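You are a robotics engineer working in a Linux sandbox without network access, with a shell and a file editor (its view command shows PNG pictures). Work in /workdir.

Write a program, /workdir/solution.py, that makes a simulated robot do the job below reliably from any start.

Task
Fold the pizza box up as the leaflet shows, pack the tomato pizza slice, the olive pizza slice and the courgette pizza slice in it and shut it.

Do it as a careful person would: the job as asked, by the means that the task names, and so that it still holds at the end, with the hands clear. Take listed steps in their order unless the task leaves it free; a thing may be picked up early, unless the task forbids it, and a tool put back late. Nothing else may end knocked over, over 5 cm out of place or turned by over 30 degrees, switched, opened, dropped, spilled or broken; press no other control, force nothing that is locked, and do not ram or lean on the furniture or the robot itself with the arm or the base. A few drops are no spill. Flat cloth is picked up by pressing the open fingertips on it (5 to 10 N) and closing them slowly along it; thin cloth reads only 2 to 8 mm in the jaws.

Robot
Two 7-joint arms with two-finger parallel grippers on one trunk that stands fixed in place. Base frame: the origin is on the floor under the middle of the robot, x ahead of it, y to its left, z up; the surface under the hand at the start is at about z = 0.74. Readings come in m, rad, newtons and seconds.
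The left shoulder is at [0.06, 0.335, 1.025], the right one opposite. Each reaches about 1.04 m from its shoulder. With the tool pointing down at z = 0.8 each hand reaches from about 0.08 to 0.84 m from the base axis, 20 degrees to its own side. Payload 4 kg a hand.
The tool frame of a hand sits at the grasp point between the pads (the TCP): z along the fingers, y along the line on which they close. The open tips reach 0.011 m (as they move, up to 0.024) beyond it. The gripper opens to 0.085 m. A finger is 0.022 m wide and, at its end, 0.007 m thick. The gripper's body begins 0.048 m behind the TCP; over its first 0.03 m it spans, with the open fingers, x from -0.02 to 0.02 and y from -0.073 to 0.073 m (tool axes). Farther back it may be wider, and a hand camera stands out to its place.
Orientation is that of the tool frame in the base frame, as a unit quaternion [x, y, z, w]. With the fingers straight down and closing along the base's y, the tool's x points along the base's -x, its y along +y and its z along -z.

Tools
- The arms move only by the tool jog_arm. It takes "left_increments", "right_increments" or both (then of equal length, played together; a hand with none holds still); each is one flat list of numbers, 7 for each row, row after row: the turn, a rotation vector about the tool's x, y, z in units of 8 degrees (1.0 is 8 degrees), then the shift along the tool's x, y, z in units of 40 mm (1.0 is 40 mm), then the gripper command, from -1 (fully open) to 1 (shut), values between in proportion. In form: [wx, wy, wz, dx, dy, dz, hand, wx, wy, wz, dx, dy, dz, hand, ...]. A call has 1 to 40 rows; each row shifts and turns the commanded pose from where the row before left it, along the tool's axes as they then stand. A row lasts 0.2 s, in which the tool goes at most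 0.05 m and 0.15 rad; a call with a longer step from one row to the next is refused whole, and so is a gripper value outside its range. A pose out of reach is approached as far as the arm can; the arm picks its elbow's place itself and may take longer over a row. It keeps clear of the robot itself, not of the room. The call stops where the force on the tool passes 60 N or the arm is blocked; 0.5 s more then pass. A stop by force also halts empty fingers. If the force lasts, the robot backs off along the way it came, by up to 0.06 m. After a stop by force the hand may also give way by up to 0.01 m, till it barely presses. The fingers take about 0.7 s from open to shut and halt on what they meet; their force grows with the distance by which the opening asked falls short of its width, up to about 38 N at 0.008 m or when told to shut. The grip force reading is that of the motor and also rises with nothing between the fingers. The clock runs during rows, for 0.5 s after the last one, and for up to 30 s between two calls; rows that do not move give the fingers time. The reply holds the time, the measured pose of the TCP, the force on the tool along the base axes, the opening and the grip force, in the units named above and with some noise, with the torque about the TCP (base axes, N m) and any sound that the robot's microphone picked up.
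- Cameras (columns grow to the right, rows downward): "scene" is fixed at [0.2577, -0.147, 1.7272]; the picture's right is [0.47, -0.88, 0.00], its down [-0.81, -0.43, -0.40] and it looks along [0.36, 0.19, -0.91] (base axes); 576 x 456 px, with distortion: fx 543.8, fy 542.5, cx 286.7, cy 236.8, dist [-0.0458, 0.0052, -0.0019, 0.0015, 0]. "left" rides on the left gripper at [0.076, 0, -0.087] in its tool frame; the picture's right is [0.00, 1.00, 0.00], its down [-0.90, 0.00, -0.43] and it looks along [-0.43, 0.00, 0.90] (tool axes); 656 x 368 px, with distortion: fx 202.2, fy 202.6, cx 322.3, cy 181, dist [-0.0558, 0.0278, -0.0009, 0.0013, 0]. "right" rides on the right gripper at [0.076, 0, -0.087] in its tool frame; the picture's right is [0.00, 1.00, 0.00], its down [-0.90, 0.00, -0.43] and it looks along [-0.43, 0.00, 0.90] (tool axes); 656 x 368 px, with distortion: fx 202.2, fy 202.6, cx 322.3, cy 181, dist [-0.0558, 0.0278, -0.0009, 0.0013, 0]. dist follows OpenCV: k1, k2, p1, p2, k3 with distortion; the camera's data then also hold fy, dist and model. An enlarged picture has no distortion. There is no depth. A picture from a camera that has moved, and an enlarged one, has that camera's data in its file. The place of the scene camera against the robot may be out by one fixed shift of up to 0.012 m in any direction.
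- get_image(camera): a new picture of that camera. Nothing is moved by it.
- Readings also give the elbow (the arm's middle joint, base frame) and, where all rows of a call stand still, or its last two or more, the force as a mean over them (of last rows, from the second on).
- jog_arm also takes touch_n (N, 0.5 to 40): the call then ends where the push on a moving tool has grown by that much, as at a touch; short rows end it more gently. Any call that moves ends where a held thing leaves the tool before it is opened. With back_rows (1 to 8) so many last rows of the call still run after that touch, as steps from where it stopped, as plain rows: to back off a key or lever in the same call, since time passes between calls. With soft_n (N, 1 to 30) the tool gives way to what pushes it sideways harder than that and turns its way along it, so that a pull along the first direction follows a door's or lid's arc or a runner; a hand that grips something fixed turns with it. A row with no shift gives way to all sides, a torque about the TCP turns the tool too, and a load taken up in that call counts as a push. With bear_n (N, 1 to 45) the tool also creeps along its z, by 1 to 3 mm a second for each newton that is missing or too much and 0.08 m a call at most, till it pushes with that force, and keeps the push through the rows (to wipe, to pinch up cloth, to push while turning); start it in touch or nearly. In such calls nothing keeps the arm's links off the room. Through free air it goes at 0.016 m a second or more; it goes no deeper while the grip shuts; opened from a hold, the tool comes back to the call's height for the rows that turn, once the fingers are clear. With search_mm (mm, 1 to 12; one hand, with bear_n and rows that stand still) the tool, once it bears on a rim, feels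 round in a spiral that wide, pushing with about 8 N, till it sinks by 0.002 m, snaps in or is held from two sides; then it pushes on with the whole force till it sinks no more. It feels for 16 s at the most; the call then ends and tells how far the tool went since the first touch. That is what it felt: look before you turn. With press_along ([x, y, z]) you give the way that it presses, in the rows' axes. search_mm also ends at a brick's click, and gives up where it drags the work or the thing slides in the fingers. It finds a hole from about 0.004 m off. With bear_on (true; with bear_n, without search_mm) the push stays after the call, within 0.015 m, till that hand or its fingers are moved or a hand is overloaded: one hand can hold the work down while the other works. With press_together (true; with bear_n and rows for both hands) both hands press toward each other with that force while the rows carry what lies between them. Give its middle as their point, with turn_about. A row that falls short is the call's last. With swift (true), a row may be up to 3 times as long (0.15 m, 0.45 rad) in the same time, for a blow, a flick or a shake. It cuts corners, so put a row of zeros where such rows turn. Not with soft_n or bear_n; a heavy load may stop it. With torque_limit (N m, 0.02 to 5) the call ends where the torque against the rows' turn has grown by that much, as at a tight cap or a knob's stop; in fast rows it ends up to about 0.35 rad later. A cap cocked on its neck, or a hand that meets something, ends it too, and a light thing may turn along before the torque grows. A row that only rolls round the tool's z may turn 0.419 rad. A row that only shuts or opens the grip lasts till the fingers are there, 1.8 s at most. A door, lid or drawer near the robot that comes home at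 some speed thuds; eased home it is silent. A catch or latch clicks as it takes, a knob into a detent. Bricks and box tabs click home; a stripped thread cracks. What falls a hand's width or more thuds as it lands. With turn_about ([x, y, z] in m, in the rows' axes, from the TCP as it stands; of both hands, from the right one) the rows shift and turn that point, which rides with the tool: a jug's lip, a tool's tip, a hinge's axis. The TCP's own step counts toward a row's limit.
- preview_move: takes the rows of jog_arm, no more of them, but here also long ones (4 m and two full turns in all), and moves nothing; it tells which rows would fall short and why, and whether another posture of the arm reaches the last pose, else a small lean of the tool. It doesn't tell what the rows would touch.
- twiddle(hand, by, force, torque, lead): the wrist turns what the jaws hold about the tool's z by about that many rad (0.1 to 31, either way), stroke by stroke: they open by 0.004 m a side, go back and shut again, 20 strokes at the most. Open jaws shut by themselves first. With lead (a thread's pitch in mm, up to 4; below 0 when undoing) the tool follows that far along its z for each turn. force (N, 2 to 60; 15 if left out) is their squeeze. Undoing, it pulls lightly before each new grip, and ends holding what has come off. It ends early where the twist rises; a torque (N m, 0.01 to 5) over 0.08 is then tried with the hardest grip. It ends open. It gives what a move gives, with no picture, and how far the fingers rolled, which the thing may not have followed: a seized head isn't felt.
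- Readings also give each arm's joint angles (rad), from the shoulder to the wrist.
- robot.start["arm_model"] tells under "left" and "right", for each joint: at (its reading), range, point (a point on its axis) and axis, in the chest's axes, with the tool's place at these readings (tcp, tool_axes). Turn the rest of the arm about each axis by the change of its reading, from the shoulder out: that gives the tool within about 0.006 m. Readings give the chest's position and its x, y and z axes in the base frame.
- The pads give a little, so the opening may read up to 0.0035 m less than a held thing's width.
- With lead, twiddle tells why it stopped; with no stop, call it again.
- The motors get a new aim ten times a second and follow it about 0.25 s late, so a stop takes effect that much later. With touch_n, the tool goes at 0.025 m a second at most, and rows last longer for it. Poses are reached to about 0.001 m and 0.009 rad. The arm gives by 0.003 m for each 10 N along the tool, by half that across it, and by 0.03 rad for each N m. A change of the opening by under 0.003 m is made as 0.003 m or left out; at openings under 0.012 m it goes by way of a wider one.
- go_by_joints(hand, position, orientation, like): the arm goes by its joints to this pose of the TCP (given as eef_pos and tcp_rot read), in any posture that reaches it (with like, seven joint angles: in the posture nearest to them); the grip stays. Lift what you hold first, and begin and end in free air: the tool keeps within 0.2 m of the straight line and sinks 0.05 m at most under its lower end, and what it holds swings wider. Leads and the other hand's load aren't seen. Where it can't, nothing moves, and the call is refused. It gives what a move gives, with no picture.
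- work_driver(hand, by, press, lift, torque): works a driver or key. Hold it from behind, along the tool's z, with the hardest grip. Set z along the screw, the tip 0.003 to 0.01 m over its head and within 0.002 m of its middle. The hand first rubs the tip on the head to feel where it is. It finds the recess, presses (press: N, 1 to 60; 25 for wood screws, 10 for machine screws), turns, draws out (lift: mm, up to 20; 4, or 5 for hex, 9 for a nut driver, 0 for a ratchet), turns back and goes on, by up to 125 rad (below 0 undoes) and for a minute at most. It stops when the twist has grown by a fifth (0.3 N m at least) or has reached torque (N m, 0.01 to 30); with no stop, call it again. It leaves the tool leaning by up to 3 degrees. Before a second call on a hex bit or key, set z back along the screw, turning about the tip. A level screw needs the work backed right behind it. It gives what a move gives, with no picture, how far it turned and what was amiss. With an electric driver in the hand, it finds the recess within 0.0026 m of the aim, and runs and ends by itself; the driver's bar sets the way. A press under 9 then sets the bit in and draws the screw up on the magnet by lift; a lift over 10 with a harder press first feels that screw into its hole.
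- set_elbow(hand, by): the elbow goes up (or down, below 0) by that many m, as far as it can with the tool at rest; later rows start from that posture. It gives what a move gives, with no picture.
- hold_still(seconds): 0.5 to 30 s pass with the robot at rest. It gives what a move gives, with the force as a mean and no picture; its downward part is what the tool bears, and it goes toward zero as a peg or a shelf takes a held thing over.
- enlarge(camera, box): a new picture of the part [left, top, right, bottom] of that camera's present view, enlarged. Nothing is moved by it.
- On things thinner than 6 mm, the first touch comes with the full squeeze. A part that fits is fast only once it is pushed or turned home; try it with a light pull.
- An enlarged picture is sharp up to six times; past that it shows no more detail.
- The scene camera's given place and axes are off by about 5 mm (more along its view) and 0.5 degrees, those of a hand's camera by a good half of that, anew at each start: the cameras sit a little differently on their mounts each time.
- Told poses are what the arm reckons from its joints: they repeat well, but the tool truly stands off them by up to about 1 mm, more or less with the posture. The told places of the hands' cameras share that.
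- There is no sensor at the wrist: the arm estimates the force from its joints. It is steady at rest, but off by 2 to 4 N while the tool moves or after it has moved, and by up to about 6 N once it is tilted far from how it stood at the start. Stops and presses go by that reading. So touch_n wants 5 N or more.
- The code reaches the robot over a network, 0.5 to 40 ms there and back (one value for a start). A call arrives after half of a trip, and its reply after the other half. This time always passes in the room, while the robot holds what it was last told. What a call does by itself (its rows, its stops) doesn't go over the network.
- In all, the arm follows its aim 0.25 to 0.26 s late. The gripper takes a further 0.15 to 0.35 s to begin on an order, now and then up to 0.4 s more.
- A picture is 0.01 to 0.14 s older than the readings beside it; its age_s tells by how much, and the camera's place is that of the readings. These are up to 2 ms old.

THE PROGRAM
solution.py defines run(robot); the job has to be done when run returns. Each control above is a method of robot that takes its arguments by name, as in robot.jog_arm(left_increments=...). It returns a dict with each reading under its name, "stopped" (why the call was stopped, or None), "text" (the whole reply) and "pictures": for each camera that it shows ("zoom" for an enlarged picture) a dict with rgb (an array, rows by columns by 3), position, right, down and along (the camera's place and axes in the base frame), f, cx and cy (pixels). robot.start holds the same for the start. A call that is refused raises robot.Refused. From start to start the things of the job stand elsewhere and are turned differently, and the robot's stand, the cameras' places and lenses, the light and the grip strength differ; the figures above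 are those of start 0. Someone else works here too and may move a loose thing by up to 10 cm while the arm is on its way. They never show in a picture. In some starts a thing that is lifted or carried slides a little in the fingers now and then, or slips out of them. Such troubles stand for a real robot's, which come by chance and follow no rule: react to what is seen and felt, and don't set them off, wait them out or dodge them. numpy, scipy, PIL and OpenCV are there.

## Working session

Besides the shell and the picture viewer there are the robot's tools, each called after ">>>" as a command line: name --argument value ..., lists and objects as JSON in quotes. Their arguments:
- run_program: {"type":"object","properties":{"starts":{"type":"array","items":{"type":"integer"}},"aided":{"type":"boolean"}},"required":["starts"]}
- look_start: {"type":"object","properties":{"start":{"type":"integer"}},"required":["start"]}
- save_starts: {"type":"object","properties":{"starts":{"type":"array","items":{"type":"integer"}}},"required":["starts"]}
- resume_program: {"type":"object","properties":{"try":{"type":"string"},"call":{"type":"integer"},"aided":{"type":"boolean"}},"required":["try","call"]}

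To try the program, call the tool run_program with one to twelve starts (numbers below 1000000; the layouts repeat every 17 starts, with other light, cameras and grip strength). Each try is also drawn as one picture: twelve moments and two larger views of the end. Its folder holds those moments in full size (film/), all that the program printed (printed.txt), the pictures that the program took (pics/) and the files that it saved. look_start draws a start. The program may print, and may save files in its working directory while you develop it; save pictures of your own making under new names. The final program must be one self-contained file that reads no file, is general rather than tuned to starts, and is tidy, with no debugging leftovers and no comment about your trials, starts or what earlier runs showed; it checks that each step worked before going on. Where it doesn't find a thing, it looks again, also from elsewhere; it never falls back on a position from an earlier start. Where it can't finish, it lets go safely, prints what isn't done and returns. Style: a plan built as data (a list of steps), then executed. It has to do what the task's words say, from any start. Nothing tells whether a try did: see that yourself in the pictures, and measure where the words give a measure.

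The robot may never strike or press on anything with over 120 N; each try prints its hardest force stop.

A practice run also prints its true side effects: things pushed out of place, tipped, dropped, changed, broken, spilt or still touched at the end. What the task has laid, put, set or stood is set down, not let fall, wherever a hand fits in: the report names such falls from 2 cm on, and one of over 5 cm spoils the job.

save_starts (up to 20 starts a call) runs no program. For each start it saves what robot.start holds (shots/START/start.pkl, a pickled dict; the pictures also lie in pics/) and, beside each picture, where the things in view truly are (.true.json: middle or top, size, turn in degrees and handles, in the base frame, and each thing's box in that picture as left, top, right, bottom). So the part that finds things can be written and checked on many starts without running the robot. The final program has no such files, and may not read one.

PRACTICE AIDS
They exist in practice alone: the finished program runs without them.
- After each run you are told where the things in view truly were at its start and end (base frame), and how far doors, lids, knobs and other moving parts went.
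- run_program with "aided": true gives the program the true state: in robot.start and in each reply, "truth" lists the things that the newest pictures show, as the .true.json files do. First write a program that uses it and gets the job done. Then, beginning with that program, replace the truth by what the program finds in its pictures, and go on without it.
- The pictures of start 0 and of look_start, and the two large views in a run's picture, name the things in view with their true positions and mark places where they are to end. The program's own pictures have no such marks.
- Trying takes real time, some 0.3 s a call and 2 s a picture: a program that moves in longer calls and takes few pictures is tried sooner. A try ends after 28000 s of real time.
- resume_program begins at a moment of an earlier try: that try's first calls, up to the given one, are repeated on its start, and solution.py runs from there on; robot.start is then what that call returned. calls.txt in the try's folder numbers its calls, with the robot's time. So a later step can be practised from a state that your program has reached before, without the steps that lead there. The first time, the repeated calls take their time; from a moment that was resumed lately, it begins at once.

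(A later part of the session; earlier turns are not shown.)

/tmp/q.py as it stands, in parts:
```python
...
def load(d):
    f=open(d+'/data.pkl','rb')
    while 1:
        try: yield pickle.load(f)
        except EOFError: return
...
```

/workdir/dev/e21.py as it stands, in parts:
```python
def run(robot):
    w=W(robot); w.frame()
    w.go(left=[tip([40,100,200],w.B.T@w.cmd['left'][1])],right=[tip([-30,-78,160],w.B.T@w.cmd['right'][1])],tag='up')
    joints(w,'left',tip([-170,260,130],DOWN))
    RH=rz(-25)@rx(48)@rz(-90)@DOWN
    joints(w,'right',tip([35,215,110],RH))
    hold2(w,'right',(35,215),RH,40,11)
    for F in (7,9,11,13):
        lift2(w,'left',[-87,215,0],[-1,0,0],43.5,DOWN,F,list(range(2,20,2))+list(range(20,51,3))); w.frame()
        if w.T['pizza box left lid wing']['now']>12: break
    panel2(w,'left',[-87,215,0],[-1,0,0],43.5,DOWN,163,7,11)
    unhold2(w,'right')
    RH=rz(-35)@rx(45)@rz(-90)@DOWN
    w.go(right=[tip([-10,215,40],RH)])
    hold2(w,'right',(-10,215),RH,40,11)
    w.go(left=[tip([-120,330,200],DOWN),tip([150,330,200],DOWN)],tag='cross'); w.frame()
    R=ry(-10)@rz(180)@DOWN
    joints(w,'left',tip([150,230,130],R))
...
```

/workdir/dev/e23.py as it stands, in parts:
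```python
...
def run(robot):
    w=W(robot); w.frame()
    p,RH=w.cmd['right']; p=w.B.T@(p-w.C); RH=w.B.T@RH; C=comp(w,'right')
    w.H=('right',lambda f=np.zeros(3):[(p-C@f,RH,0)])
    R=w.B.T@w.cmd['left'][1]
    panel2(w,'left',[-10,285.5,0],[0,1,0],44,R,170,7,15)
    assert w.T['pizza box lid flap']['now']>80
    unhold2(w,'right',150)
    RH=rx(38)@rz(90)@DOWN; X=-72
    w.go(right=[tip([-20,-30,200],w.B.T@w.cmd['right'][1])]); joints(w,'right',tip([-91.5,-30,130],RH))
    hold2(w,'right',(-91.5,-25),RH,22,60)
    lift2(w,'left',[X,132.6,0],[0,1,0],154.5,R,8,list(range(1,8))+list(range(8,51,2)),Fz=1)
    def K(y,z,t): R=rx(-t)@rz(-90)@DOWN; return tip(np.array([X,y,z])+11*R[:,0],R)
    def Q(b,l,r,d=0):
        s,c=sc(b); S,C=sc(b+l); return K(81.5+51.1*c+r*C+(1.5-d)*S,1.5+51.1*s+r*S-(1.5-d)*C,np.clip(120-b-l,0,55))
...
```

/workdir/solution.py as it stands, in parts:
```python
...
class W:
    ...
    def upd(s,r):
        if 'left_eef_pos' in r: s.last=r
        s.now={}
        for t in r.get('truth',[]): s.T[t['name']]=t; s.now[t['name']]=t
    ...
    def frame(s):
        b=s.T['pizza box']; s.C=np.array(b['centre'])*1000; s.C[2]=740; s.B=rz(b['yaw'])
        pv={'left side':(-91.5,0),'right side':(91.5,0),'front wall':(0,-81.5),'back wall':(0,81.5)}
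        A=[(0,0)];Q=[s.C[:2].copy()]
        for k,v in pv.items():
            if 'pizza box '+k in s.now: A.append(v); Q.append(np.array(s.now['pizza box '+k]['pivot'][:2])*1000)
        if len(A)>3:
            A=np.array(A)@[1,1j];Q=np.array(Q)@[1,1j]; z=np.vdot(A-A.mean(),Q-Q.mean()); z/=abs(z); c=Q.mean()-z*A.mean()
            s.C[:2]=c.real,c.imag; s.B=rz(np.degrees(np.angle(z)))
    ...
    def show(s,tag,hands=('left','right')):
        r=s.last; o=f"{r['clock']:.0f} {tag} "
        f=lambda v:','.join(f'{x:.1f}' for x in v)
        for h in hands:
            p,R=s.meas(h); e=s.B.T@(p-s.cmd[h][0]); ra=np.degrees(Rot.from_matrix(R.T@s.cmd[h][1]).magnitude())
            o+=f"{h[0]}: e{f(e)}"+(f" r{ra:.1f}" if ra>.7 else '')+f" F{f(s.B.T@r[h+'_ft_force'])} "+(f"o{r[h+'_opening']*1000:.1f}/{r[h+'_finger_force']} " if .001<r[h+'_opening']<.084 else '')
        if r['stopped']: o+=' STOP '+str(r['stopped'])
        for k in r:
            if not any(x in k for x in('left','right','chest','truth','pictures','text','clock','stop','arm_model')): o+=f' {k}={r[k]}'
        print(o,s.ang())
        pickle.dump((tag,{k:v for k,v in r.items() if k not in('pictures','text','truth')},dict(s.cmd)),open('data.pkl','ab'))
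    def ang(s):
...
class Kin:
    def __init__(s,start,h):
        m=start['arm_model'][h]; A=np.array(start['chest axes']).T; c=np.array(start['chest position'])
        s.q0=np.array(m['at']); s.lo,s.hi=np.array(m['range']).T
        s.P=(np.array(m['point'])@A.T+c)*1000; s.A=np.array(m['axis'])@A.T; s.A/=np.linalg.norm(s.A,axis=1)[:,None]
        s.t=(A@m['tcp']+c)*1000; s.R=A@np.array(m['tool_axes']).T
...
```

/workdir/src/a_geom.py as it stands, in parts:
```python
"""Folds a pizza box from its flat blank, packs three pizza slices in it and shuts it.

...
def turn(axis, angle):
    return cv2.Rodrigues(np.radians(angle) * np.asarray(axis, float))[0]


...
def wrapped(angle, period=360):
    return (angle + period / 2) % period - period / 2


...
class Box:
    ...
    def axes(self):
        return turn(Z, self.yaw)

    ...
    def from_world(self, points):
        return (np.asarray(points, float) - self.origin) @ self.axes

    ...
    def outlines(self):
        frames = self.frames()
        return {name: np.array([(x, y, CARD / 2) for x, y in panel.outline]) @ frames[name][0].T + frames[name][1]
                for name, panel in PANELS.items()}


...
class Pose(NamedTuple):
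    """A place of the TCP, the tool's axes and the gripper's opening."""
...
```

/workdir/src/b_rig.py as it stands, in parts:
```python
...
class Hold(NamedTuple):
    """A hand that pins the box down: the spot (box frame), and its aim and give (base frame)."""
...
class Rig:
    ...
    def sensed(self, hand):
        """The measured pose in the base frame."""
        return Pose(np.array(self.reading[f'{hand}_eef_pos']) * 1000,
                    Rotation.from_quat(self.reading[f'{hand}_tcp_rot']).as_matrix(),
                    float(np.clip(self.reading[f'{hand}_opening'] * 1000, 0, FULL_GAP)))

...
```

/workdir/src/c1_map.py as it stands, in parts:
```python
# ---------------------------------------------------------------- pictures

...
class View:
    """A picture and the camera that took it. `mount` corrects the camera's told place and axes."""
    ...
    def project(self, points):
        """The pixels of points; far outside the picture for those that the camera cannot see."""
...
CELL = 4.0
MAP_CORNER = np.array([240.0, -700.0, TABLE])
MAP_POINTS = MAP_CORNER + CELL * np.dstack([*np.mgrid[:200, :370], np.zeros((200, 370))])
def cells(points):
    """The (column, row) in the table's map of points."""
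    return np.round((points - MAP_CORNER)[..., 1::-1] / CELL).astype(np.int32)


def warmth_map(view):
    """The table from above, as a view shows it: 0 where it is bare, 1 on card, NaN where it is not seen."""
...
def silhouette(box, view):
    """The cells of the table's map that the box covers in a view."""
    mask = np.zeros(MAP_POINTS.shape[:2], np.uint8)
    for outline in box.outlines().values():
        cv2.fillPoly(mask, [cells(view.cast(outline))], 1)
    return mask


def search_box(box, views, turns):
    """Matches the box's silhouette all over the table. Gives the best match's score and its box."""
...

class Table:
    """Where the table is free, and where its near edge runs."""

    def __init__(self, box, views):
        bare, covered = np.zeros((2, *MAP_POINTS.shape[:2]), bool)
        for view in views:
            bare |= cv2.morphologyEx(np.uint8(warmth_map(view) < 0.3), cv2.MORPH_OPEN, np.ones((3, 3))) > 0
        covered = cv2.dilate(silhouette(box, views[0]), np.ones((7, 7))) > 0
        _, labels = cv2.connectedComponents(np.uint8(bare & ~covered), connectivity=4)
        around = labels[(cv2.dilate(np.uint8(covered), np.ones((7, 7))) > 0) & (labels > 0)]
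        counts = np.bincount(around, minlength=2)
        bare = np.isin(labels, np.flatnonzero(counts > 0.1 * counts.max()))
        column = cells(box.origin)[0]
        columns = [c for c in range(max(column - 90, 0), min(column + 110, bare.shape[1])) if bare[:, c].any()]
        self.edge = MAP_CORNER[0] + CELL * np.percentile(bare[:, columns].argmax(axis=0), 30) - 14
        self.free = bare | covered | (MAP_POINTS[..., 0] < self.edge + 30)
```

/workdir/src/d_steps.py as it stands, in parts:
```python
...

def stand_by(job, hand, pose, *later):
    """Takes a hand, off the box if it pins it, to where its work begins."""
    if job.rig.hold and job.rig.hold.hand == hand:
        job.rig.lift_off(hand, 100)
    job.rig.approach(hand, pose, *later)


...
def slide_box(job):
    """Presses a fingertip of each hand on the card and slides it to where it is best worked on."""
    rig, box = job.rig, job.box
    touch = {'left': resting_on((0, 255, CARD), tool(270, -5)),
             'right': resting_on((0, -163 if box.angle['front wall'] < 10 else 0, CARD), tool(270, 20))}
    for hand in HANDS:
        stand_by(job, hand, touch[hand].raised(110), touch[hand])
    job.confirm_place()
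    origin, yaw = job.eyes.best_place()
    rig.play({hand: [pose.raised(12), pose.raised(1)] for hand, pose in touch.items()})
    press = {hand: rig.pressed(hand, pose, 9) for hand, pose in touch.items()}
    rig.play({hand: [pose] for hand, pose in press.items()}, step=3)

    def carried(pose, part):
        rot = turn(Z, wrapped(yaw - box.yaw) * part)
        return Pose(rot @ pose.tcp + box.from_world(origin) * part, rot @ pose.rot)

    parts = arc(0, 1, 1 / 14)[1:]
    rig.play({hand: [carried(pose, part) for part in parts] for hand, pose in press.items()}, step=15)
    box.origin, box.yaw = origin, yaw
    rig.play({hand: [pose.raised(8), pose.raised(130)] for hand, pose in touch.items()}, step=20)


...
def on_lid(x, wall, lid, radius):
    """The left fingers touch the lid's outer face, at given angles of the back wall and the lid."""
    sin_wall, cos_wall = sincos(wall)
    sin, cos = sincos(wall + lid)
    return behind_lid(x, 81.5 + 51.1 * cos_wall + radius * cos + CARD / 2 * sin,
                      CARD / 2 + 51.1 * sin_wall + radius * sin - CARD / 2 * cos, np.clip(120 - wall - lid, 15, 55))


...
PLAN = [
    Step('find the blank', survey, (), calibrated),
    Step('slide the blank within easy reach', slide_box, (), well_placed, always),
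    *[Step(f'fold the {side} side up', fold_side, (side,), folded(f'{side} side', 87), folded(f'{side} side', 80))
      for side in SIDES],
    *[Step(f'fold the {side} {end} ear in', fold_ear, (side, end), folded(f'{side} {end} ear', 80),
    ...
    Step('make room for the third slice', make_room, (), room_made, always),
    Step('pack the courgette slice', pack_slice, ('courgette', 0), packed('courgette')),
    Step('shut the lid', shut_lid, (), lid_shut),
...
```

View /tmp/a.png

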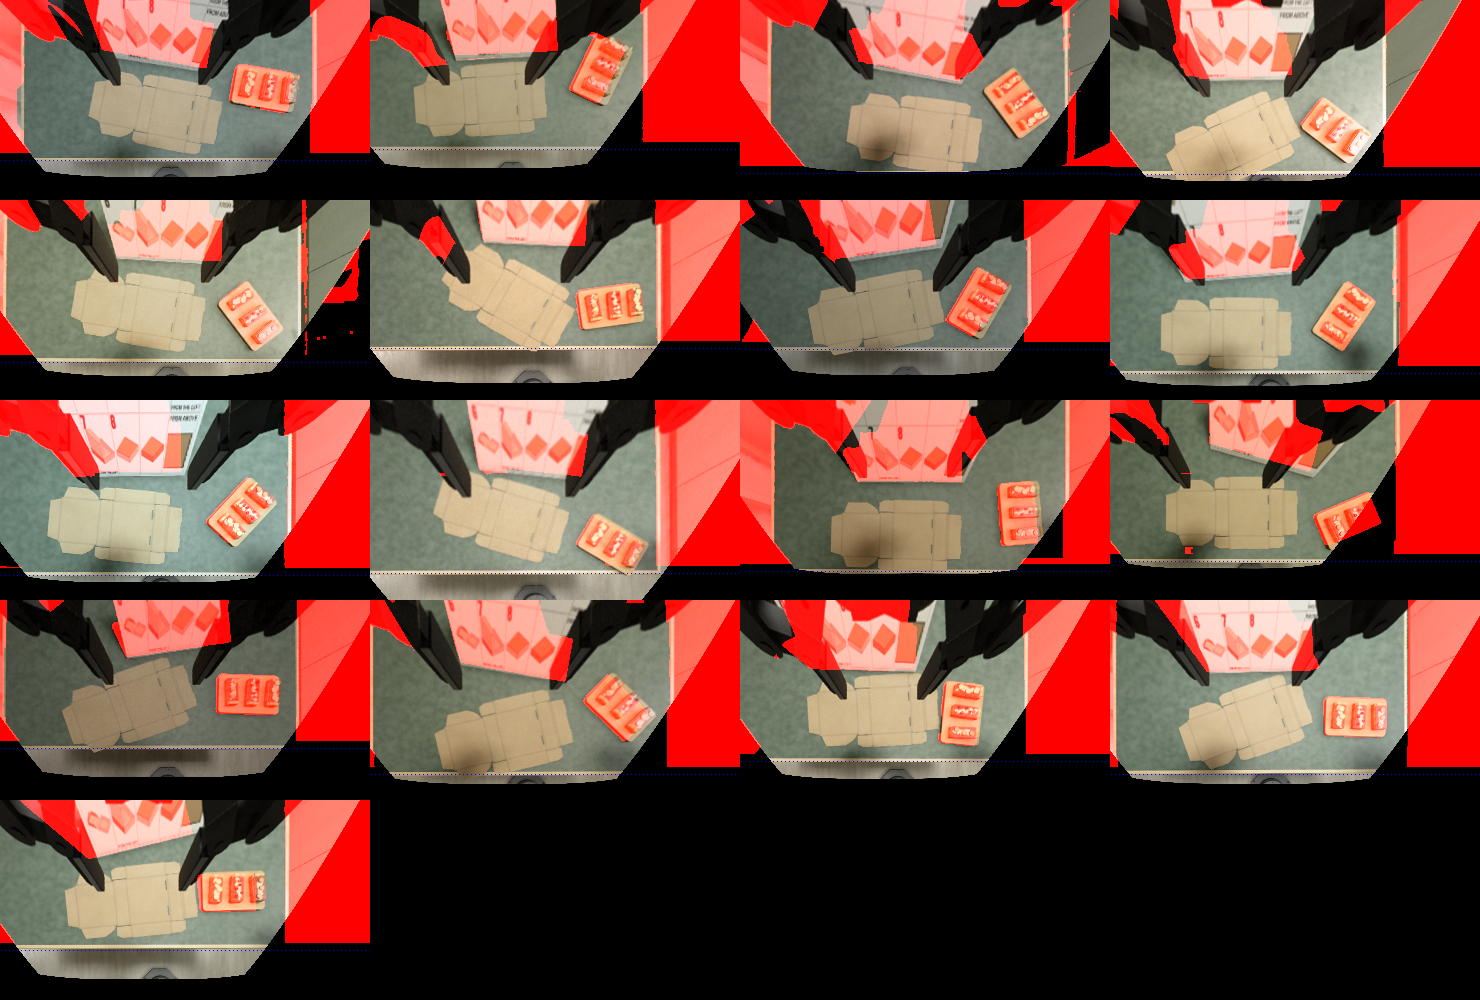

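```bash
cd /workdir; python3 - <<'E'
s=open('src/c1_map.py').read()
s=s[:s.index('class Table:')]+'''def beyond(value, low, high):
    return np.maximum(0, np.maximum(low - value, value - high))


class Table:
    """Where the table is free, where its near edge runs, and so where the box is best worked on."""

    RIM = 12  # the table's edge is trimmed with wood
    # What the card and the fingers sweep over (left, right, front, back), until and after the front is locked.
    ROOM = {False: [(-110, 195, -150, 150), (-100, 100, -232, -150), (-110, 150, 150, 345)],
            True: [(-100, 115, -135, 150), (-110, 195, 150, 290), (-100, 100, 290, 380)]}

    def __init__(self, box, views):
        bare = np.zeros(MAP_POINTS.shape[:2], bool)
        for view in views:
            bare |= cv2.morphologyEx(np.uint8(warmth_map(view) < 0.3), cv2.MORPH_OPEN, np.ones((3, 3))) > 0
        covered = cv2.dilate(silhouette(box, views[0]), np.ones((7, 7))) > 0
        _, labels = cv2.connectedComponents(np.uint8(bare & ~covered), connectivity=4)
        around = labels[(cv2.dilate(np.uint8(covered), np.ones((7, 7))) > 0) & (labels > 0)]
        counts = np.bincount(around, minlength=2)
        bare = np.isin(labels, np.flatnonzero(counts > 0.1 * counts.max()))
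        middle = cells(box.origin)[0]
        nearest = [column.argmax() for column in bare.T[max(middle - 90, 0):middle + 110] if column.any()]
        self.edge = MAP_CORNER[0] + CELL * np.percentile(nearest, 30) - self.RIM
        self.taken = np.float32(~bare & ~covered & (MAP_POINTS[..., 0] > self.edge + 30))

    def misfit(self, yaw, locked):
        """For each cell of the map, how badly it suits the box at a yaw."""
        reach = 100
        room = np.zeros((2 * reach + 1,) * 2, np.float32)
        for left, right, front, back in self.ROOM[locked]:
            corners = np.array([(left, front, 0), (right, front, 0), (right, back, 0), (left, back, 0)])
            cv2.fillPoly(room, [cells(corners @ turn(Z, yaw).T + MAP_CORNER) + reach], 1)
        x, y, _ = np.moveaxis(MAP_POINTS, -1, 0)
        ledge = x + (turn(Z, yaw) @ ((-130.5, 222, 0) if locked else (-143, 5, 0)))[0] - self.edge
        return (cv2.filter2D(self.taken, -1, room) * CELL ** 2 / 30
                + 3 * beyond(x, self.edge + 105, np.inf) + beyond(x, 505, 545)
                + 0.3 * beyond(y, *((80, 150) if locked else (130, 170))) + 3 * beyond(yaw, -1, 3)
                + np.clip(5 * (15 - abs(ledge - 4)), 0, 25))  # a finger needs table beside the near edge, or none

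    def best_place(self, box):
        """The best origin and yaw, and how much worse the box lies now."""
        locked = box.angle['front wall'] > 80
        places = []
        for yaw in range(-11, 14, 3):
            misfit = cv2.blur(self.misfit(yaw, locked), (3, 3))
            misfit += 0.01 * np.linalg.norm(MAP_POINTS - box.origin, axis=2)
            least, _, (column, row), _ = cv2.minMaxLoc(misfit)
            places.append((least, yaw, MAP_POINTS[row, column]))
        least, yaw, origin = min(places, key=lambda place: place[0])
        column, row = np.clip(cells(box.origin), 0, np.array(self.taken.shape[::-1]) - 1)
        return origin.copy(), yaw, self.misfit(wrapped(box.yaw), locked)[row, column] - least
'''
open('src/c1_map.py','w').write(s)
s=open('src/d_steps.py').read()
s=s.replace("origin, yaw = job.eyes.best_place()\n    rig.play","origin, yaw, _ = job.eyes.table.best_place(box)\n    rig.play")
s=s.replace('''    origin, yaw = job.eyes.best_place()
    return np.linalg.norm(origin - job.box.origin) < 12 and abs(wrapped(yaw - job.box.yaw)) < 3
''','''    return job.eyes.table.best_place(job.box)[2] < 10
''')
open('src/d_steps.py','w').write(s)
E
cat > src/z_dev.py <<'E'


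# ================================================================ dev hooks
import pickle as _pk, sys as _sys, time as _time, base64 as _b64, traceback as _tb
_log = open('log.txt', 'a')
_print = print
def log(*a): _print(*a, file=_log, flush=True)
def print(*a): log('!!', *a); _print(*a)
def _f(v): return ','.join(f'{x:.0f}' for x in v)
TRUE_NAMES = {n: 'pizza box ' + n.replace('near', 'left').replace('far', 'right').replace('wing', 'lid wing').replace('flap', 'lid flap') for n in PANELS}
def _short(n): return ''.join(w[0] for w in n.split()) if n != 'flap' else 'fl'


class Proxy:
    def __init__(s, robot):
        s.r, s.Refused, s.start, s.n, s.T, s.now = robot, robot.Refused, dict(robot.start), 0, {}, {}
        s.shown, s.pics, s.last = {}, 0, robot.start
        s.note(robot.start)
    def note(s, r):
        if r.get('truth') is not None:
            s.now = {t['name']: t for t in r['truth']}; s.T.update(s.now)
    def __getattr__(s, name):
        def f(**k):
            s.n += 1
            r = getattr(s.r, name)(**k); s.note(r)
            if 'left_eef_pos' in r: s.last = r
            return r
        return f
    def truth(s):
        b = Box(); t = s.T.get('pizza box')
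        if not t: return None
        b.origin[:2] = np.array(t['centre'][:2]) * 1000; b.yaw = t['yaw']
        pv = {'left side': (-91.5, 0), 'right side': (91.5, 0), 'front wall': (0, -81.5), 'back wall': (0, 81.5)}
        A, Q = [(0, 0)], [b.origin[:2].copy()]
        for k, v in pv.items():
            if 'pizza box ' + k in s.now: A.append(v); Q.append(np.array(s.now['pizza box ' + k]['pivot'][:2]) * 1000)
        if len(A) > 3:
            A = np.array(A) @ [1, 1j]; Q = np.array(Q) @ [1, 1j]; z = np.vdot(A - A.mean(), Q - Q.mean()); z /= abs(z); c = Q.mean() - z * A.mean()
            b.origin[:2] = c.real, c.imag; b.yaw = float(np.degrees(np.angle(z)))
        for n in PANELS:
            if TRUE_NAMES[n] in s.T: b.angle[n] = s.T[TRUE_NAMES[n]]['now']
        return b
    def changes(s):
        b = s.truth()
        if b is None: return ''
        d = {_short(n): round(a) for n, a in b.angle.items()}; d['@'] = f'{_f(b.origin[:2])},{b.yaw:.0f}'
        if s.T['pizza box']['tilt']: d['@'] += f"t{s.T['pizza box']['tilt']}"
        for k in ('tomato', 'olive', 'courgette'):
            t = s.T.get(k + ' pizza slice')
            if t: d[k[:3]] = f"{_f(np.array(t['centre']) * 1000)},{t['yaw']:.0f},{t['tilt']}"
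        o = ' '.join(f'{k}={v}' for k, v in d.items() if s.shown.get(k, 0) != v); s.shown.update(d); return o


_call = Rig.call
def _logged(self, control, **k):
    fr, where = _sys._getframe(1), []
    while fr and fr.f_code.co_name != '_perform':
        if 'self' not in fr.f_locals and fr.f_code.co_name not in ('perform', 'stand_by'): where.append(f'{fr.f_code.co_name[:9]}:{fr.f_lineno}')
        fr = fr.f_back
    aim = dict(self.aim)
    try:
        _call(self, control, **k)
    finally:
        r = self.reading; o = f"{self.robot.n} {r['clock']:.0f}s {where[0] if where else ''}{'' if control == 'jog_arm' else ' ' + control[:4]}"
        for h in HANDS:
            F = self.box.axes.T @ r[f'{h}_ft_force']; e = self.box.axes.T @ (self.sensed(h).tcp - aim[h].tcp)
            if f'{h}_increments' in k or k.get('hand') == h:
                o += f' {h[0].upper()}'
                if control == 'jog_arm' and (np.linalg.norm(e) > 1.5 or np.linalg.norm(F) > 4): o += f' e{_f(e)} F{_f(F)}'
                q = np.array(r[f'{h}_joint angles']); m = np.minimum(q - self.arms[h].low, self.arms[h].high - q)
                if m.min() < .12: o += f' q{m.argmin() + 1}!{m.min():.2f}'
                if r[f'{h}_finger_force'] > .5 and r[f'{h}_opening'] > .002: o += f" o{r[f'{h}_opening'] * 1000:.1f}/{r[f'{h}_finger_force']}"
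        if r.get('heard'): o += f" HEARD {r['heard']}"
        log(o, '|', self.robot.changes())
        _pk.dump((self.robot.n, where, {a: b for a, b in r.items() if a not in ('pictures', 'text', 'truth', 'arm_model')}, {h: tuple(p) for h, p in aim.items()}, self.robot.now), open('data.pkl', 'ab'))
Rig.call = _logged


def _save_views(robot, tag, pictures, job_box):
    robot.pics += 1
    t = robot.truth()
    _pk.dump(dict(tag=tag, n=robot.n, pictures=pictures, reading={k: v for k, v in robot.last.items() if k not in ('pictures', 'text', 'truth', 'arm_model')},
                  truth=t and vars(t), belief=vars(job_box), things=dict(robot.T), now=list(robot.now)), open(f'v{robot.n:03d}_{tag}.pkl', 'wb'))


if MODE == 'aided':
    SLICE = (100, 42, 20)

    class Piece(NamedTuple):
        centre: np.ndarray
        yaw: float

    class Eyes:
        def __init__(s, robot, rig, box):
            s.robot, s.rig, s.box, s.calibrated, s.views, s.table = robot, rig, box, False, [], None
        def shots(s, tag):
            P = {h: s.robot.get_image(camera=h)['pictures'][h] for h in HANDS}
            if ZOOM:
                v = View(s.scene, np.zeros(6)); uv = v.project(np.vstack(list(s.box.outlines().values())))
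                lo, hi = np.maximum(uv.min(0) - 12, 0), np.minimum(uv.max(0) + 12, v.colour.shape[1::-1])
                P['zoom'] = s.robot.enlarge(camera='scene', box=[int(x) for x in (*lo, *hi)])['pictures']['zoom']
            _save_views(s.robot, tag, P, s.box)
            s.sync()
            return P
        def sync(s):
            t = s.robot.truth(); s.box.origin, s.box.yaw = t.origin, t.yaw; s.box.angle.update(t.angle)
        def find_blank(s):
            s.scene = s.robot.start['pictures']['scene']
            s.views += [View(s.robot.start['pictures'][h], np.zeros(6)) for h in HANDS]; s.sync()
        def note_views(s):
            P = s.shots('survey'); s.views += [View(P[h], np.zeros(6)) for h in HANDS]
        def calibrate(s):
            s.table = Table(s.box, s.views); s.views = []; s.calibrated = True
            log('edge', s.table.edge, 'best', s.table.best_place(s.box))
        def look(s): s.shots('look')
        def piece(s, kind):
            t = s.robot.T[kind + ' pizza slice']; return Piece(np.array(t['centre']) * 1000, t['yaw'])
        def find_slice(s, kind):
            s.shots('slice'); return s.piece(kind)
        def in_box(s, kind):
            c = s.box.from_world(s.piece(kind).centre); return abs(c[0]) < 75 and abs(c[1]) < 40 and c[2] < 20
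        def room_between(s):
            return s.box.from_world(s.piece('tomato').centre)[0] - s.box.from_world(s.piece('olive').centre)[0] - 42


def _state(job):
    h = job.rig.hold
    eyes = {k: v for k, v in vars(job.eyes).items() if k not in ('robot', 'rig', 'box', 'table', 'views')}
    t = getattr(job.eyes, 'table', None)
    return dict(n=job.rig.robot.n, box=vars(job.box), aim={k: tuple(p) for k, p in job.rig.aim.items()}, hold=h and (h.hand, h.spot, tuple(h.aim), h.give),
                eyes={k: v for k, v in eyes.items() if k == 'scene' or isinstance(v, (bool, int, float, dict, np.ndarray))}, table=t and vars(t), T=job.rig.robot.T,
                start={k: job.rig.robot.start[k] for k in ('arm_model', 'chest axes', 'chest position')})


_perform, _run = perform, run
def perform(job, step):
    index = next(i for i, s in enumerate(PLAN) if s is step)
    if RESUME and index < RESUME['index']: return True
    if index > LAST: return False
    if RESUME and index == RESUME['index']:
        R = RESUME; vars(job.box).update(R['box']); job.rig.aim = {k: Pose(*p) for k, p in R['aim'].items()}
        job.rig.hold = R['hold'] and Hold(R['hold'][0], R['hold'][1], Pose(*R['hold'][2]), R['hold'][3])
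        vars(job.eyes).update(R['eyes']); job.eyes.table = Table.__new__(Table); vars(job.eyes.table).update(R['table'])
    _pk.dump(dict(_state(job), index=index), open(f'state{index:02d}.pkl', 'wb'))
    log(f'== {index} {step.name} (call {job.rig.robot.n})')
    return _perform(job, step)


def run(robot):
    proxy = Proxy(robot)
    if RESUME:
        proxy.start.update(RESUME['start']); proxy.n = RESUME['n']; proxy.T = {**RESUME['T'], **proxy.now}
    try:
        _run(proxy)
    except Exception:
        log(_tb.format_exc()); raise
    log('cpu', round(_time.process_time()))
E
cat > dev/build.py <<'E'
"""build.py aided|watch|final [last=N] [from=RUN:STEP] [zoom=0]"""
import sys,glob,pickle,base64,zlib,os
os.chdir('/workdir')
mode=sys.argv[1]; o=dict(a.split('=') for a in sys.argv[2:])
parts=[open(f).read().rstrip('\n') for f in sorted(glob.glob('src/[a-d]*.py'))]
s='\n\n\n'.join(parts)+'\n'
if mode!='final':
    s+=f"\nMODE={mode!r}; LAST={o.get('last',99)}; ZOOM={o.get('zoom',1)}; RESUME=None\n"
    if 'from' in o:
        r,i=o['from'].split(':'); d=glob.glob(f'runs/{r}*')[0]; b=open(f'{d}/state{int(i):02d}.pkl','rb').read()
        s+=f"import pickle,zlib,base64\nRESUME=pickle.loads(zlib.decompress(base64.b64decode({base64.b64encode(zlib.compress(b))!r})))\n"
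        print('resume',os.path.basename(d),'call',pickle.loads(b)['n'])
    s+=open('src/z_dev.py').read()
open('solution.py','w').write(s); compile(s,'solution.py','exec')
E
python3 dev/build.py aided
cat > /tmp/t1.py <<'E'
import pickle,json,glob,sys,time
exec(open('solution.py').read().split('\nMODE=')[0])
for n in range(17):
    s=pickle.load(open(f'shots/{n}/start.pkl','rb'))
    views=[View(s['pictures'][c],np.zeros(6)) for c in('left','right','scene')]
    b=Box(); b.origin=np.array([550,150,TABLE])
    sc,b=search_box(b,views,range(0,360,8)); sc2,b=search_box(b,views,range(-6,7,1))
    tb=Table(b,views[:2]); t=time.time()
    o,y,w=tb.best_place(b); b.origin,b.yaw=o,y; m=tb.misfit(y,False)[tuple(cells(o)[::-1])]; b.angle['front wall']=90; o2,y2,w2=tb.best_place(b)
    print(n,tb.edge,o[:2],y,round(w),round(m),'|',o2[:2],y2,round(w2),round(tb.misfit(y2,True)[tuple(cells(o2)[::-1])]),round(time.time()-t,2))
E
python3 /tmp/t1.py
```

```text
0 400.0 [528. 136.] 1 283 0 | [516. 136.] 1 23 0 0.23
1 444.0 [548. 168.] 1 553 7 | [552. 144.] 1 3 7 0.23
2 348.0 [516. 148.] 1 77 0 | [516. 144.] 1 0 0 0.25
3 344.0 [512. 248.] 1 137 24 | [512. 152.] 1 27 1 0.22
4 392.0 [520. 156.] 1 90 0 | [508. 144.] 1 25 0 0.23
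5 448.0 [556. 192.] 1 172 18 | [556. 144.] 1 11 11 0.18
6 444.0 [552. 188.] 1 163 14 | [552. 144.] 1 10 7 0.18
7 348.0 [516. 212.] 1 6 13 | [516. 144.] 1 18 0 0.24
8 340.0 [532. 188.] 1 76 5 | [532. 144.] 1 11 0 0.24
9 348.0 [524. 188.] 1 291 5 | [524. 144.] 1 11 0 0.25
10 356.0 [484. 136.] 1 29 21 | [516. 144.] 1 43 0 0.17
11 396.0 [560. 200.] -2 152 33 | [544. 136.] -2 51 3 0.18
12 448.0 [556. 164.] 1 334 11 | [556. 144.] 1 3 11 0.18
13 344.0 [508. 164.] -2 39 6 | [512. 144.] 1 7 0 0.2
14 396.0 [524. 224.] 1 565 16 | [512. 144.] 1 45 0 0.19
15 344.0 [520. 168.] 1 235 0 | [520. 144.] 1 5 0 0.21
16 440.0 [548. 220.] 1 252 18 | [548. 144.] 1 19 3 0.17
```

>>> run_program --starts '[0]' --aided true

```text
start 0: the program ran to its end; ended at 687 s after 349 calls; force stops 2, the hardest at 60 N; side effects: none; picture: runs/051_start0/film.png
truly, at the start (base frame, m): pizza box middle [0.581, 0.099, 0.741], turned -11.0 degrees; tomato pizza slice middle [0.662, -0.339, 0.762], turned -7.0 degrees; pizza box inside top [0.581, 0.101, 0.743], turned -11.0 degrees; olive pizza slice middle [0.676, -0.262, 0.762], turned -13.0 degrees; courgette pizza slice middle [0.69, -0.185, 0.762], turned -13.0 degrees; pizza box left side middle [0.466, 0.122, 0.741], turned to 0.0 degrees (shut 90.0, open 0.0); pizza box left back ear middle [0.487, 0.227, 0.741], turned to 0.0 degrees (shut 90.0, open 0.0); pizza box back wall middle [0.602, 0.204, 0.741], turned to -0.0 degrees (shut 90.0, open 0.0); pizza board middle [0.676, -0.262, 0.746], turned -10.0 degrees; pizza box left front ear middle [0.445, 0.016, 0.741], turned to -0.0 degrees (shut 90.0, open 0.0); pizza box front wall middle [0.56, -0.006, 0.741], turned to -0.0 degrees (shut 90.0, open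 0.0); pizza box left lid wing middle [0.517, 0.328, 0.741], turned to 0.0 degrees (shut 90.0, open 0.0); pizza box inner wall middle [0.549, -0.062, 0.741], turned to -0.0 degrees (shut 90.0, open 0.0); pizza box lid middle [0.621, 0.304, 0.741], turned to 0.0 degrees (shut 90.0, open 0.0); pizza box right side middle [0.696, 0.076, 0.741], turned to 0.0 degrees (shut 90.0, open 0.0); pizza box wall top middle [0.554, -0.034, 0.741], turned to -0.0 degrees (shut 90.0, open 0.0)
truly, at the end (base frame, m): pizza box middle [0.555, 0.029, 0.742], turned -14.0 degrees; tomato pizza slice middle [0.662, -0.339, 0.762], turned -7.0 degrees; pizza box inside top [0.556, 0.031, 0.743], turned -14.0 degrees; olive pizza slice middle [0.676, -0.262, 0.762], turned -13.0 degrees; courgette pizza slice middle [0.69, -0.185, 0.762], turned -13.0 degrees; pizza box right front ear middle [0.596, -0.064, 0.766], turned to 85.3 degrees (shut 90.0, open 0.0); pizza box left front ear middle [0.477, -0.033, 0.766], turned to 87.4 degrees (shut 90.0, open 0.0); pizza box left side middle [0.467, 0.051, 0.767], turned to 91.9 degrees (shut 90.0, open 0.0); pizza box inner wall middle [0.527, -0.088, 0.779], turned to 61.1 degrees (shut 90.0, open 0.0); pizza box right side middle [0.644, 0.008, 0.767], turned to 91.3 degrees (shut 90.0, open 0.0); pizza box front wall middle [0.53, -0.074, 0.747], turned to 12.5 degrees (shut 90.0, open 0.0); pizza box wall top middle [0.524, -0.1, 0.756], turned to 50.6 degrees (shut 90.0, open 0.0); pizza box left back ear middle [0.514, 0.12, 0.766], turned to 89.2 degrees (shut 90.0, open 0.0); pizza box right back ear middle [0.635, 0.091, 0.766], turned to 87.7 degrees (shut 90.0, open 0.0); pizza box back wall middle [0.581, 0.133, 0.742], turned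 to -0.0 degrees (shut 90.0, open 0.0); pizza board middle [0.676, -0.262, 0.746], turned -10.0 degrees
truly, parts that move: pizza box left side turns from 90 (shut) to 0 (open) degrees: 0 at the start, 0 to 158.9 on the way, 91.9 at the end; pizza box left back ear turns from 90 (shut) to 0 (open) degrees: 0 at the start, -72.2 to 172 on the way, 89.2 at the end; pizza box back wall turns from 90 (shut) to 0 (open) degrees: -0 at the start, -3.4 to -0 on the way, -0 at the end; pizza box left front ear turns from 90 (shut) to 0 (open) degrees: -0 at the start, -72.2 to 168.1 on the way, 87.4 at the end; pizza box front wall turns from 90 (shut) to 0 (open) degrees: -0 at the start, -0 to 90.5 on the way, 12.5 at the end; pizza box left lid wing turns from 90 (shut) to 0 (open) degrees: 0 at the start, 0 to 0.1 on the way, 0.1 at the end; pizza box inner wall turns from 90 (shut) to 0 (open) degrees: -0 at the start, -0 to 104 on the way, 61.1 at the end; pizza box lid turns from 90 (shut) to 0 (open) degrees: 0 at the start, -0.6 to 0 on the way, -0 at the end
roll the inner wall over and lock it: the right arm fell short
roll the inner wall over and lock it: the arm stopped: stopped in row 8 (left hand): the force on the tool passed its limit at 60 N (the readings are from after the stop); the commanded pose is now the measured one
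roll the inner wall over and lock it: the arm stopped: stopped in row 8 (left hand): the force on the tool passed its limit at 60 N (the readings are from after the stop); the commanded pose is now the measured one
roll the inner wall over and lock it: the right arm fell short
Not done: roll the inner wall over and lock it; slide the lid within easy reach; fold the near wing up; fold the far wing up; fold the flap up; lift the lid off the table; fold the back wall up; pack the tomato slice; pack the olive slice; make room for the third slice; pack the courgette slice; shut the lid
```

```bash
cd /workdir; cut -c1-170 runs/051_start0/log.txt | head -230
```

```text
== 0 find the blank (call 0)
1 9s survey:727 go_b L | @=581,99,-11 tom=662,-339,762,-7,0 oli=676,-262,762,-13,0 cou=690,-185,762,-13,0
2 12s survey:728 go_b R | 
6 16s survey:730 go_b L | 
7 21s survey:731 go_b R | 
edge 396.0 best (array([524., 136., 740.]), 1, np.float64(105.82138165398382))
== 1 slide the blank within easy reach (call 13)
14 23s slide_box:742 go_b L | 
15 25s slide_box:742 L | 
16 26s slide_box:742 go_b R | 
17 28s slide_box:742 R | 
21 30s slide_box:745 L R | 
22 32s slide_box:747 L e2,1,5 F1,0,8 R e1,1,5 F1,1,9 | 
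23 35s slide_box:754 L e4,0,5 F4,-1,8 R e3,-1,5 F3,-4,10 | @=536,131,-2
24 38s slide_box:756 L R | @=534,132,-2
28 39s slide_box:742 go_b L | 
29 40s slide_box:742 go_b R | 
33 42s slide_box:745 L R | 
34 44s slide_box:747 L e2,0,4 F2,1,7 R e1,1,5 F-1,-0,10 | 
35 47s slide_box:754 L e3,-0,4 F6,-0,7 R e2,-0,5 F0,-2,9 | @=527,134,1
36 49s slide_box:756 L R | 
== 2 fold the near side up (call 39)
40 62s fold_side:772 go_b L | 
41 66s hold_down:651 go_b R | 
45 68s hold_down:653 R | 
46 69s hold_down:653 R e3,3,15 F-0,-1,21 | 
50 72s fold_side:774 L | 
51 73s lift_edge:679 L | 
52 75s lift_edge:681 L e-4,0,0 F-8,-0,3 R e7,1,15 F5,-1,21 | 
53 81s lift_edge:682 L e-4,-0,-1 F-7,-0,-0 R e6,1,15 F5,-0,21 | ns=49
54 83s lift_edge:686 L R e3,3,15 F2,0,21 | ns=22
55 87s fold_over:702 L e-2,-0,0 F-4,1,-0 | ns=82
56 89s fold_over:703 L e-4,0,7 F-10,3,17 | ns=146 nfe=-24 nbe=-24
57 90s fold_over:707 L e-2,0,6 F-5,2,13 | ns=156 nfe=-60 nbe=-60
58 98s fold_over:709 hold | ns=159 nfe=-72 nbe=-72
59 101s fold_over:710 L | ns=94 nfe=-40 nbe=-40
60 103s fold_over:711 L | 
61 105s fold_side:776 L | 
== 3 fold the far side up (call 64)
65 106s fold_side:772 go_b L | 
66 109s fold_side:774 L | 
67 110s lift_edge:679 L | 
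68 112s lift_edge:681 L e7,1,9 F10,1,10 R e-1,4,14 F-3,0,21 | 
69 118s lift_edge:682 L e7,1,6 F11,1,5 R e-2,4,14 F-4,-1,22 | fs=47 @=525,134,1
70 120s lift_edge:686 L R e2,3,15 F-1,-1,22 | fs=21
71 124s fold_over:702 L e2,-0,2 F5,-1,2 | fs=79
72 126s fold_over:703 L e4,-0,10 F5,2,14 | fs=142 ffe=-13 fbe=-13
73 128s fold_over:707 L e4,-0,13 F2,4,19 | fs=147 ffe=-28 fbe=-28
74 135s fold_over:709 hold | fs=158 ffe=-68 fbe=-68
75 139s fold_over:710 L | fs=93 ffe=-37 fbe=-37
76 140s fold_over:711 L | 
77 143s fold_side:776 L | 
== 4 fold the far back ear in (call 80)
81 144s take_stat:783 go_b L | 
82 146s fold_ear:806 L | 
83 149s fold_ear:807 L | fs=92 ffe=-36 fbe=116 @=521,128,4
84 151s fold_ear:808 L | fs=86 fbe=172
85 155s fold_ear:811 L | fbe=89
86 156s fold_ear:812 L | 
== 5 fold the near back ear in (call 89)
90 158s take_stat:783 go_b L | 
91 161s fold_ear:806 L | @=522,128,4
92 164s fold_ear:807 L | ns=91 nbe=124 @=532,124,1
93 167s fold_ear:808 L e3,1,1 F5,3,-0 | ns=83 nbe=172 @=530,125,1
94 170s fold_ear:811 L | nbe=90
95 172s fold_ear:812 L | 
== 6 fold the near front ear in (call 98)
99 174s take_stat:783 R | @=529,125,1
100 175s take_stat:783 R | 
101 179s take_stat:783 go_b R | 
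102 183s hold_down:651 go_b L | 
106 185s hold_down:653 L | 
107 186s hold_down:653 L e2,0,10 F0,-0,22 | 
111 189s fold_ear:806 R | 
112 192s fold_ear:807 R | ns=92 nfe=116
113 195s fold_ear:808 R | ns=88 nfe=168
114 198s fold_ear:811 R | ns=87 nfe=87
115 200s fold_ear:812 R | 
== 7 fold the far front ear in (call 118)
119 201s take_stat:783 go_b R | 
120 203s fold_ear:806 R | 
121 207s fold_ear:807 R | fs=91 ffe=118
122 210s fold_ear:808 R | fs=86 ffe=167
123 213s fold_ear:811 R | fs=85 ffe=86
124 215s fold_ear:812 R | fbe=88
== 8 set the near side upright (call 127)
128 216s take_stat:783 go_b R | 
129 218s true_side:826 R | 
130 220s true_side:827 R e-1,0,-0 F-4,0,2 | ns=92
131 221s true_side:828 R | 
132 224s true_side:829 R | 
== 9 set the far side upright (call 135)
136 225s take_stat:783 go_b R | 
137 227s true_side:826 R | 
138 229s true_side:827 R | fs=92
139 230s true_side:828 R | 
140 232s true_side:829 R | 
== 10 fold the front wall up (call 143)
144 238s raise_fro:838 go_b R | 
145 240s lift_edge:679 R | 
146 242s lift_edge:681 L e3,3,10 F0,4,25 R e2,-8,4 F1,-12,8 o30.0/1.0 | 
147 248s lift_edge:682 L e3,3,10 F0,4,25 R e1,-6,3 F0,-11,8 | wt=21 iw=33
148 250s lift_edge:686 L e2,0,10 F-0,2,24 R | wt=7 iw=13
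149 257s raise_fro:846 R e1,0,3 F1,-2,4 | wt=21 iw=30 ns=91 nfe=89 fs=90 ffe=89
150 261s raise_fro:847 R | wt=10 iw=15 nfe=87 ffe=86
151 262s raise_fro:848 R | 
== 11 roll the inner wall over and lock it (call 154)
155 265s lock_fron:863 go_b R | 
156 272s roll:859 R e0,0,1 F1,-3,5 | wt=31 iw=35 nfe=90 ffe=90
157 275s roll:859 R e-1,3,5 F0,2,10 | wt=80 iw=49 nfe=89 ffe=89
158 278s roll:859 L e1,-5,10 F2,-7,21 R e-1,12,8 F3,14,10 | wt=89 iw=74 nfe=90 ffe=90
159 280s roll:859 R e-1,18,18 F-0,17,22 | wt=88 iw=75
160 281s lock_fron:871 L e-2,-0,-0 F0,-1,-0 | wt=87 iw=76 ns=90 @=529,114,2
161 283s lock_fron:871 L | 
162 291s lock_fron:871 go_b L | @=529,113,2
163 293s lock_fron:872 L | 
164 296s lock_fron:873 L e1,1,2 F1,2,4 | wt=88 iw=75 @=530,112,2
165 298s roll:859 R | wt=70 iw=57 nfe=89 ffe=89 @=530,85,3
166 302s lock_fron:875 R | 
167 304s lock_fron:876 R | wt=81 iw=65 nfe=90 ffe=90 @=533,64,5
168 305s lock_fron:877 R | wt=51 iw=44 nfe=87 nbe=89 ffe=87 @=534,60,5
169 307s lock_fron:880 L | 
170 309s lock_fron:881 L | 
171 311s lock_fron:880 L | 
172 313s lock_fron:881 L | 
173 314s lock_fron:880 L | 
174 317s lock_fron:881 L | 
175 318s lock_fron:884 L | 
176 320s lock_fron:885 R | 
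177 322s lock_fron:886 R | 
178 323s lock_fron:887 L | 
179 324s lock_fron:887 L | 
180 326s lock_fron:888 L | 
184 331s lock_fron:863 go_b R | 
185 339s hold_down:651 go_b L | 
189 341s hold_down:653 L | 
190 342s hold_down:653 L e2,-1,12 F-1,-2,22 | 
194 349s roll:859 R | 
195 352s roll:859 R | 
196 356s roll:859 L e0,-5,12 F-3,-7,22 R | wt=49 iw=43 ffe=86
197 358s roll:859 R e2,1,22 F-7,-6,40 | ns=92 nfe=88
198 359s lock_fron:871 L | nfe=89
199 361s lock_fron:871 L e1,-1,-1 F-1,-0,0 | 
200 370s lock_fron:871 go_b L | 
201 372s lock_fron:872 L | wt=56 iw=49
202 375s lock_fron:873 L e3,-1,17 F-3,5,24 | wt=70 iw=60 fs=91 ffe=87
203 377s roll:859 R | bw=-2 l=-1 nfe=88 @=535,60,5t3
204 381s lock_fron:875 R | fs=92 ffe=88 @=535,60,5t2
205 383s lock_fron:876 R e1,-6,14 F-6,-12,29 o46.2/19.0 | wt=68 iw=62 bw=-3 @=546,74,1t25
206 384s lock_fron:877 R e-0,-3,20 F-8,-9,37 o30.3/37.0 | wt=67 iw=63
207 386s lock_fron:880 L | wt=81 iw=49 nfe=87 @=546,75,1t24
208 388s lock_fron:881 L e3,-1,13 F-0,4,18 | wt=79 iw=51 ns=91
209 390s lock_fron:880 L | wt=81 iw=49 fs=91 ffe=87 @=546,75,1t23
210 392s lock_fron:881 L e3,-1,13 F-1,4,19 | wt=79 iw=51
211 394s lock_fron:880 L | wt=83 iw=47 nfe=86
212 396s lock_fron:881 L e3,-1,14 F-0,3,17 | wt=82
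213 398s lock_fron:884 L | wt=83
214 401s lock_fron:885 R e-0,-1,24 F1,-0,2 | wt=57 iw=46 ns=86 nfe=77 fs=90 ffe=85 @=556,79,-4t17
!! roll the inner wall over and lock it: the right arm fell short
215 402s run:1166 L | wt=55 iw=44 bw=-2 ns=85 nfe=75 @=557,81,-4t2
216 403s run:1166 R e0,1,-23 F1,0,2 | wt=52 iw=45 bw=0 ns=83 @=556,84,-3
217 405s run:1166 R | wt=51 iw=44
221 410s lock_fron:863 go_b R | 
222 412s lock_fron:863 R | 
223 421s hold_down:651 go_b L | l=0
227 423s hold_down:653 L | 
228 424s hold_down:653 L e3,-0,12 F2,0,24 | 
232 431s roll:859 R | fs=89
233 434s roll:859 R | nfe=76
234 438s roll:859 L e2,-5,12 F1,-5,23 R | 
235 440s roll:859 R e-0,-0,12 F-6,-6,24 | 
236 441s lock_fron:871 L | @=556,84,-4
237 443s lock_fron:871 L | 
238 450s lock_fron:871 go_b L | nfe=75 @=557,84,-3
239 452s lock_fron:872 L | wt=50 iw=43 ns=82
240 455s lock_fron:873 L e3,-1,19 F-6,3,26 | fs=90
241 458s roll:859 R | bw=-1 @=557,84,-4t1
242 462s lock_fron:875 R | ffe=86 @=558,84,-3t1
243 464s lock_fron:876 R e-2,1,3 F-4,-0,8 o40.3/0.8 | wt=85 iw=94 ns=85 nfe=89 fs=92 ffe=89 @=564,82,-6t1
244 466s lock_fron:877 R e0,0,2 F2,0,4 o3.3/33.1 | wt=87 iw=97 nfe=92 @=564,81,-5t1
245 467s lock_fron:880 L | bw=0 ffe=90 @=563,80,-6
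246 470s lock_fron:881 L e4,-2,15 F-1,2,19 | @=563,79,-6
247 471s lock_fron:880 L | 
248 473s lock_fron:881 L e4,-2,15 F-3,3,20 | 
249 475s lock_fron:880 L | 
250 477s lock_fron:881 L e4,-3,15 F-2,2,20 | 
251 479s lock_fron:884 L | 
252 481s lock_fron:885 R | wt=86 ns=86 nfe=93 @=559,61,-4
253 483s lock_fron:886 R | wt=51 iw=57 ns=85 nfe=87 fs=91 ffe=86 @=555,61,-5
254 484s lock_fron:887 L | 
255 485s lock_fron:887 L e1,-1,1 F0,0,-1 | 
256 487s lock_fron:888 L | 
260 494s lock_fron:863 go_b R | 
261 502s hold_down:651 go_b L | 
265 503s hold_down:653 L | 
266 504s hold_down:653 L e3,-1,12 F-2,-0,22 | 
270 511s roll:859 R | 
271 515s roll:859 R | @=556,61,-5
272 518s roll:859 L e1,-6,12 F-0,-7,21 R | 
273 520s roll:859 R e5,1,22 F1,-6,38 | ns=92
274 521s lock_fron:871 L | 
275 523s lock_fron:871 L e-1,-0,1 F2,-1,-1 | nfe=88 @=555,61,-5
276 531s lock_fron:871 go_b L | @=555,62,-5
277 532s lock_fron:872 L | 
278 536s lock_fron:873 L e3,-2,20 F-5,1,27 | 
279 538s roll:859 R | @=556,62,-5
280 543s lock_fron:875 R | ffe=87 @=556,61,-5
281 545s lock_fron:876 R e-2,1,3 F-4,1,8 | wt=72 iw=98 nfe=95 fs=92 ffe=86 @=550,54,-0
282 546s lock_fron:877 R e1,0,2 F1,-1,5 o3.7/32.9 | wt=74 iw=102 nfe=93 ffe=88 @=555,59,-4
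283 548s lock_fron:880 L e1,0,3 F-3,0,5 | wt=73
284 551s lock_fron:881 L e4,-1,15 F-1,-0,2 | nfe=95 @=560,55,-8
!! roll the inner wall over and lock it: the arm stopped: stopped in row 8 (left hand): the force on the tool passed its limit at 60 N (the readings are from after the st
285 552s run:1166 L | @=560,54,-9
286 553s run:1166 R | wt=74 iw=100 nfe=96 ffe=89 @=559,46,-8
287 555s run:1166 R | wt=51 iw=60 ns=90 nfe=87 ffe=87 @=555,46,-8
291 561s lock_fron:863 go_b R | 
292 562s lock_fron:863 R | 
293 570s hold_down:651 go_b L | 
297 572s hold_down:653 L | 
298 573s hold_down:653 L e4,-0,13 F0,1,23 | 
302 580s roll:859 R | 
303 583s roll:859 R | 
304 586s roll:859 L e2,-5,13 F-0,-6,23 R | 
305 589s roll:859 R e1,1,22 F-4,-8,40 | ns=92 nfe=88
306 590s lock_fron:871 L | 
307 592s lock_fron:871 L | 
308 600s lock_fron:871 go_b L | 
309 601s lock_fron:872 L | 
310 604s lock_fron:873 L e4,-2,20 F-7,3,27 | 
311 607s roll:859 R | @=556,47,-9
```

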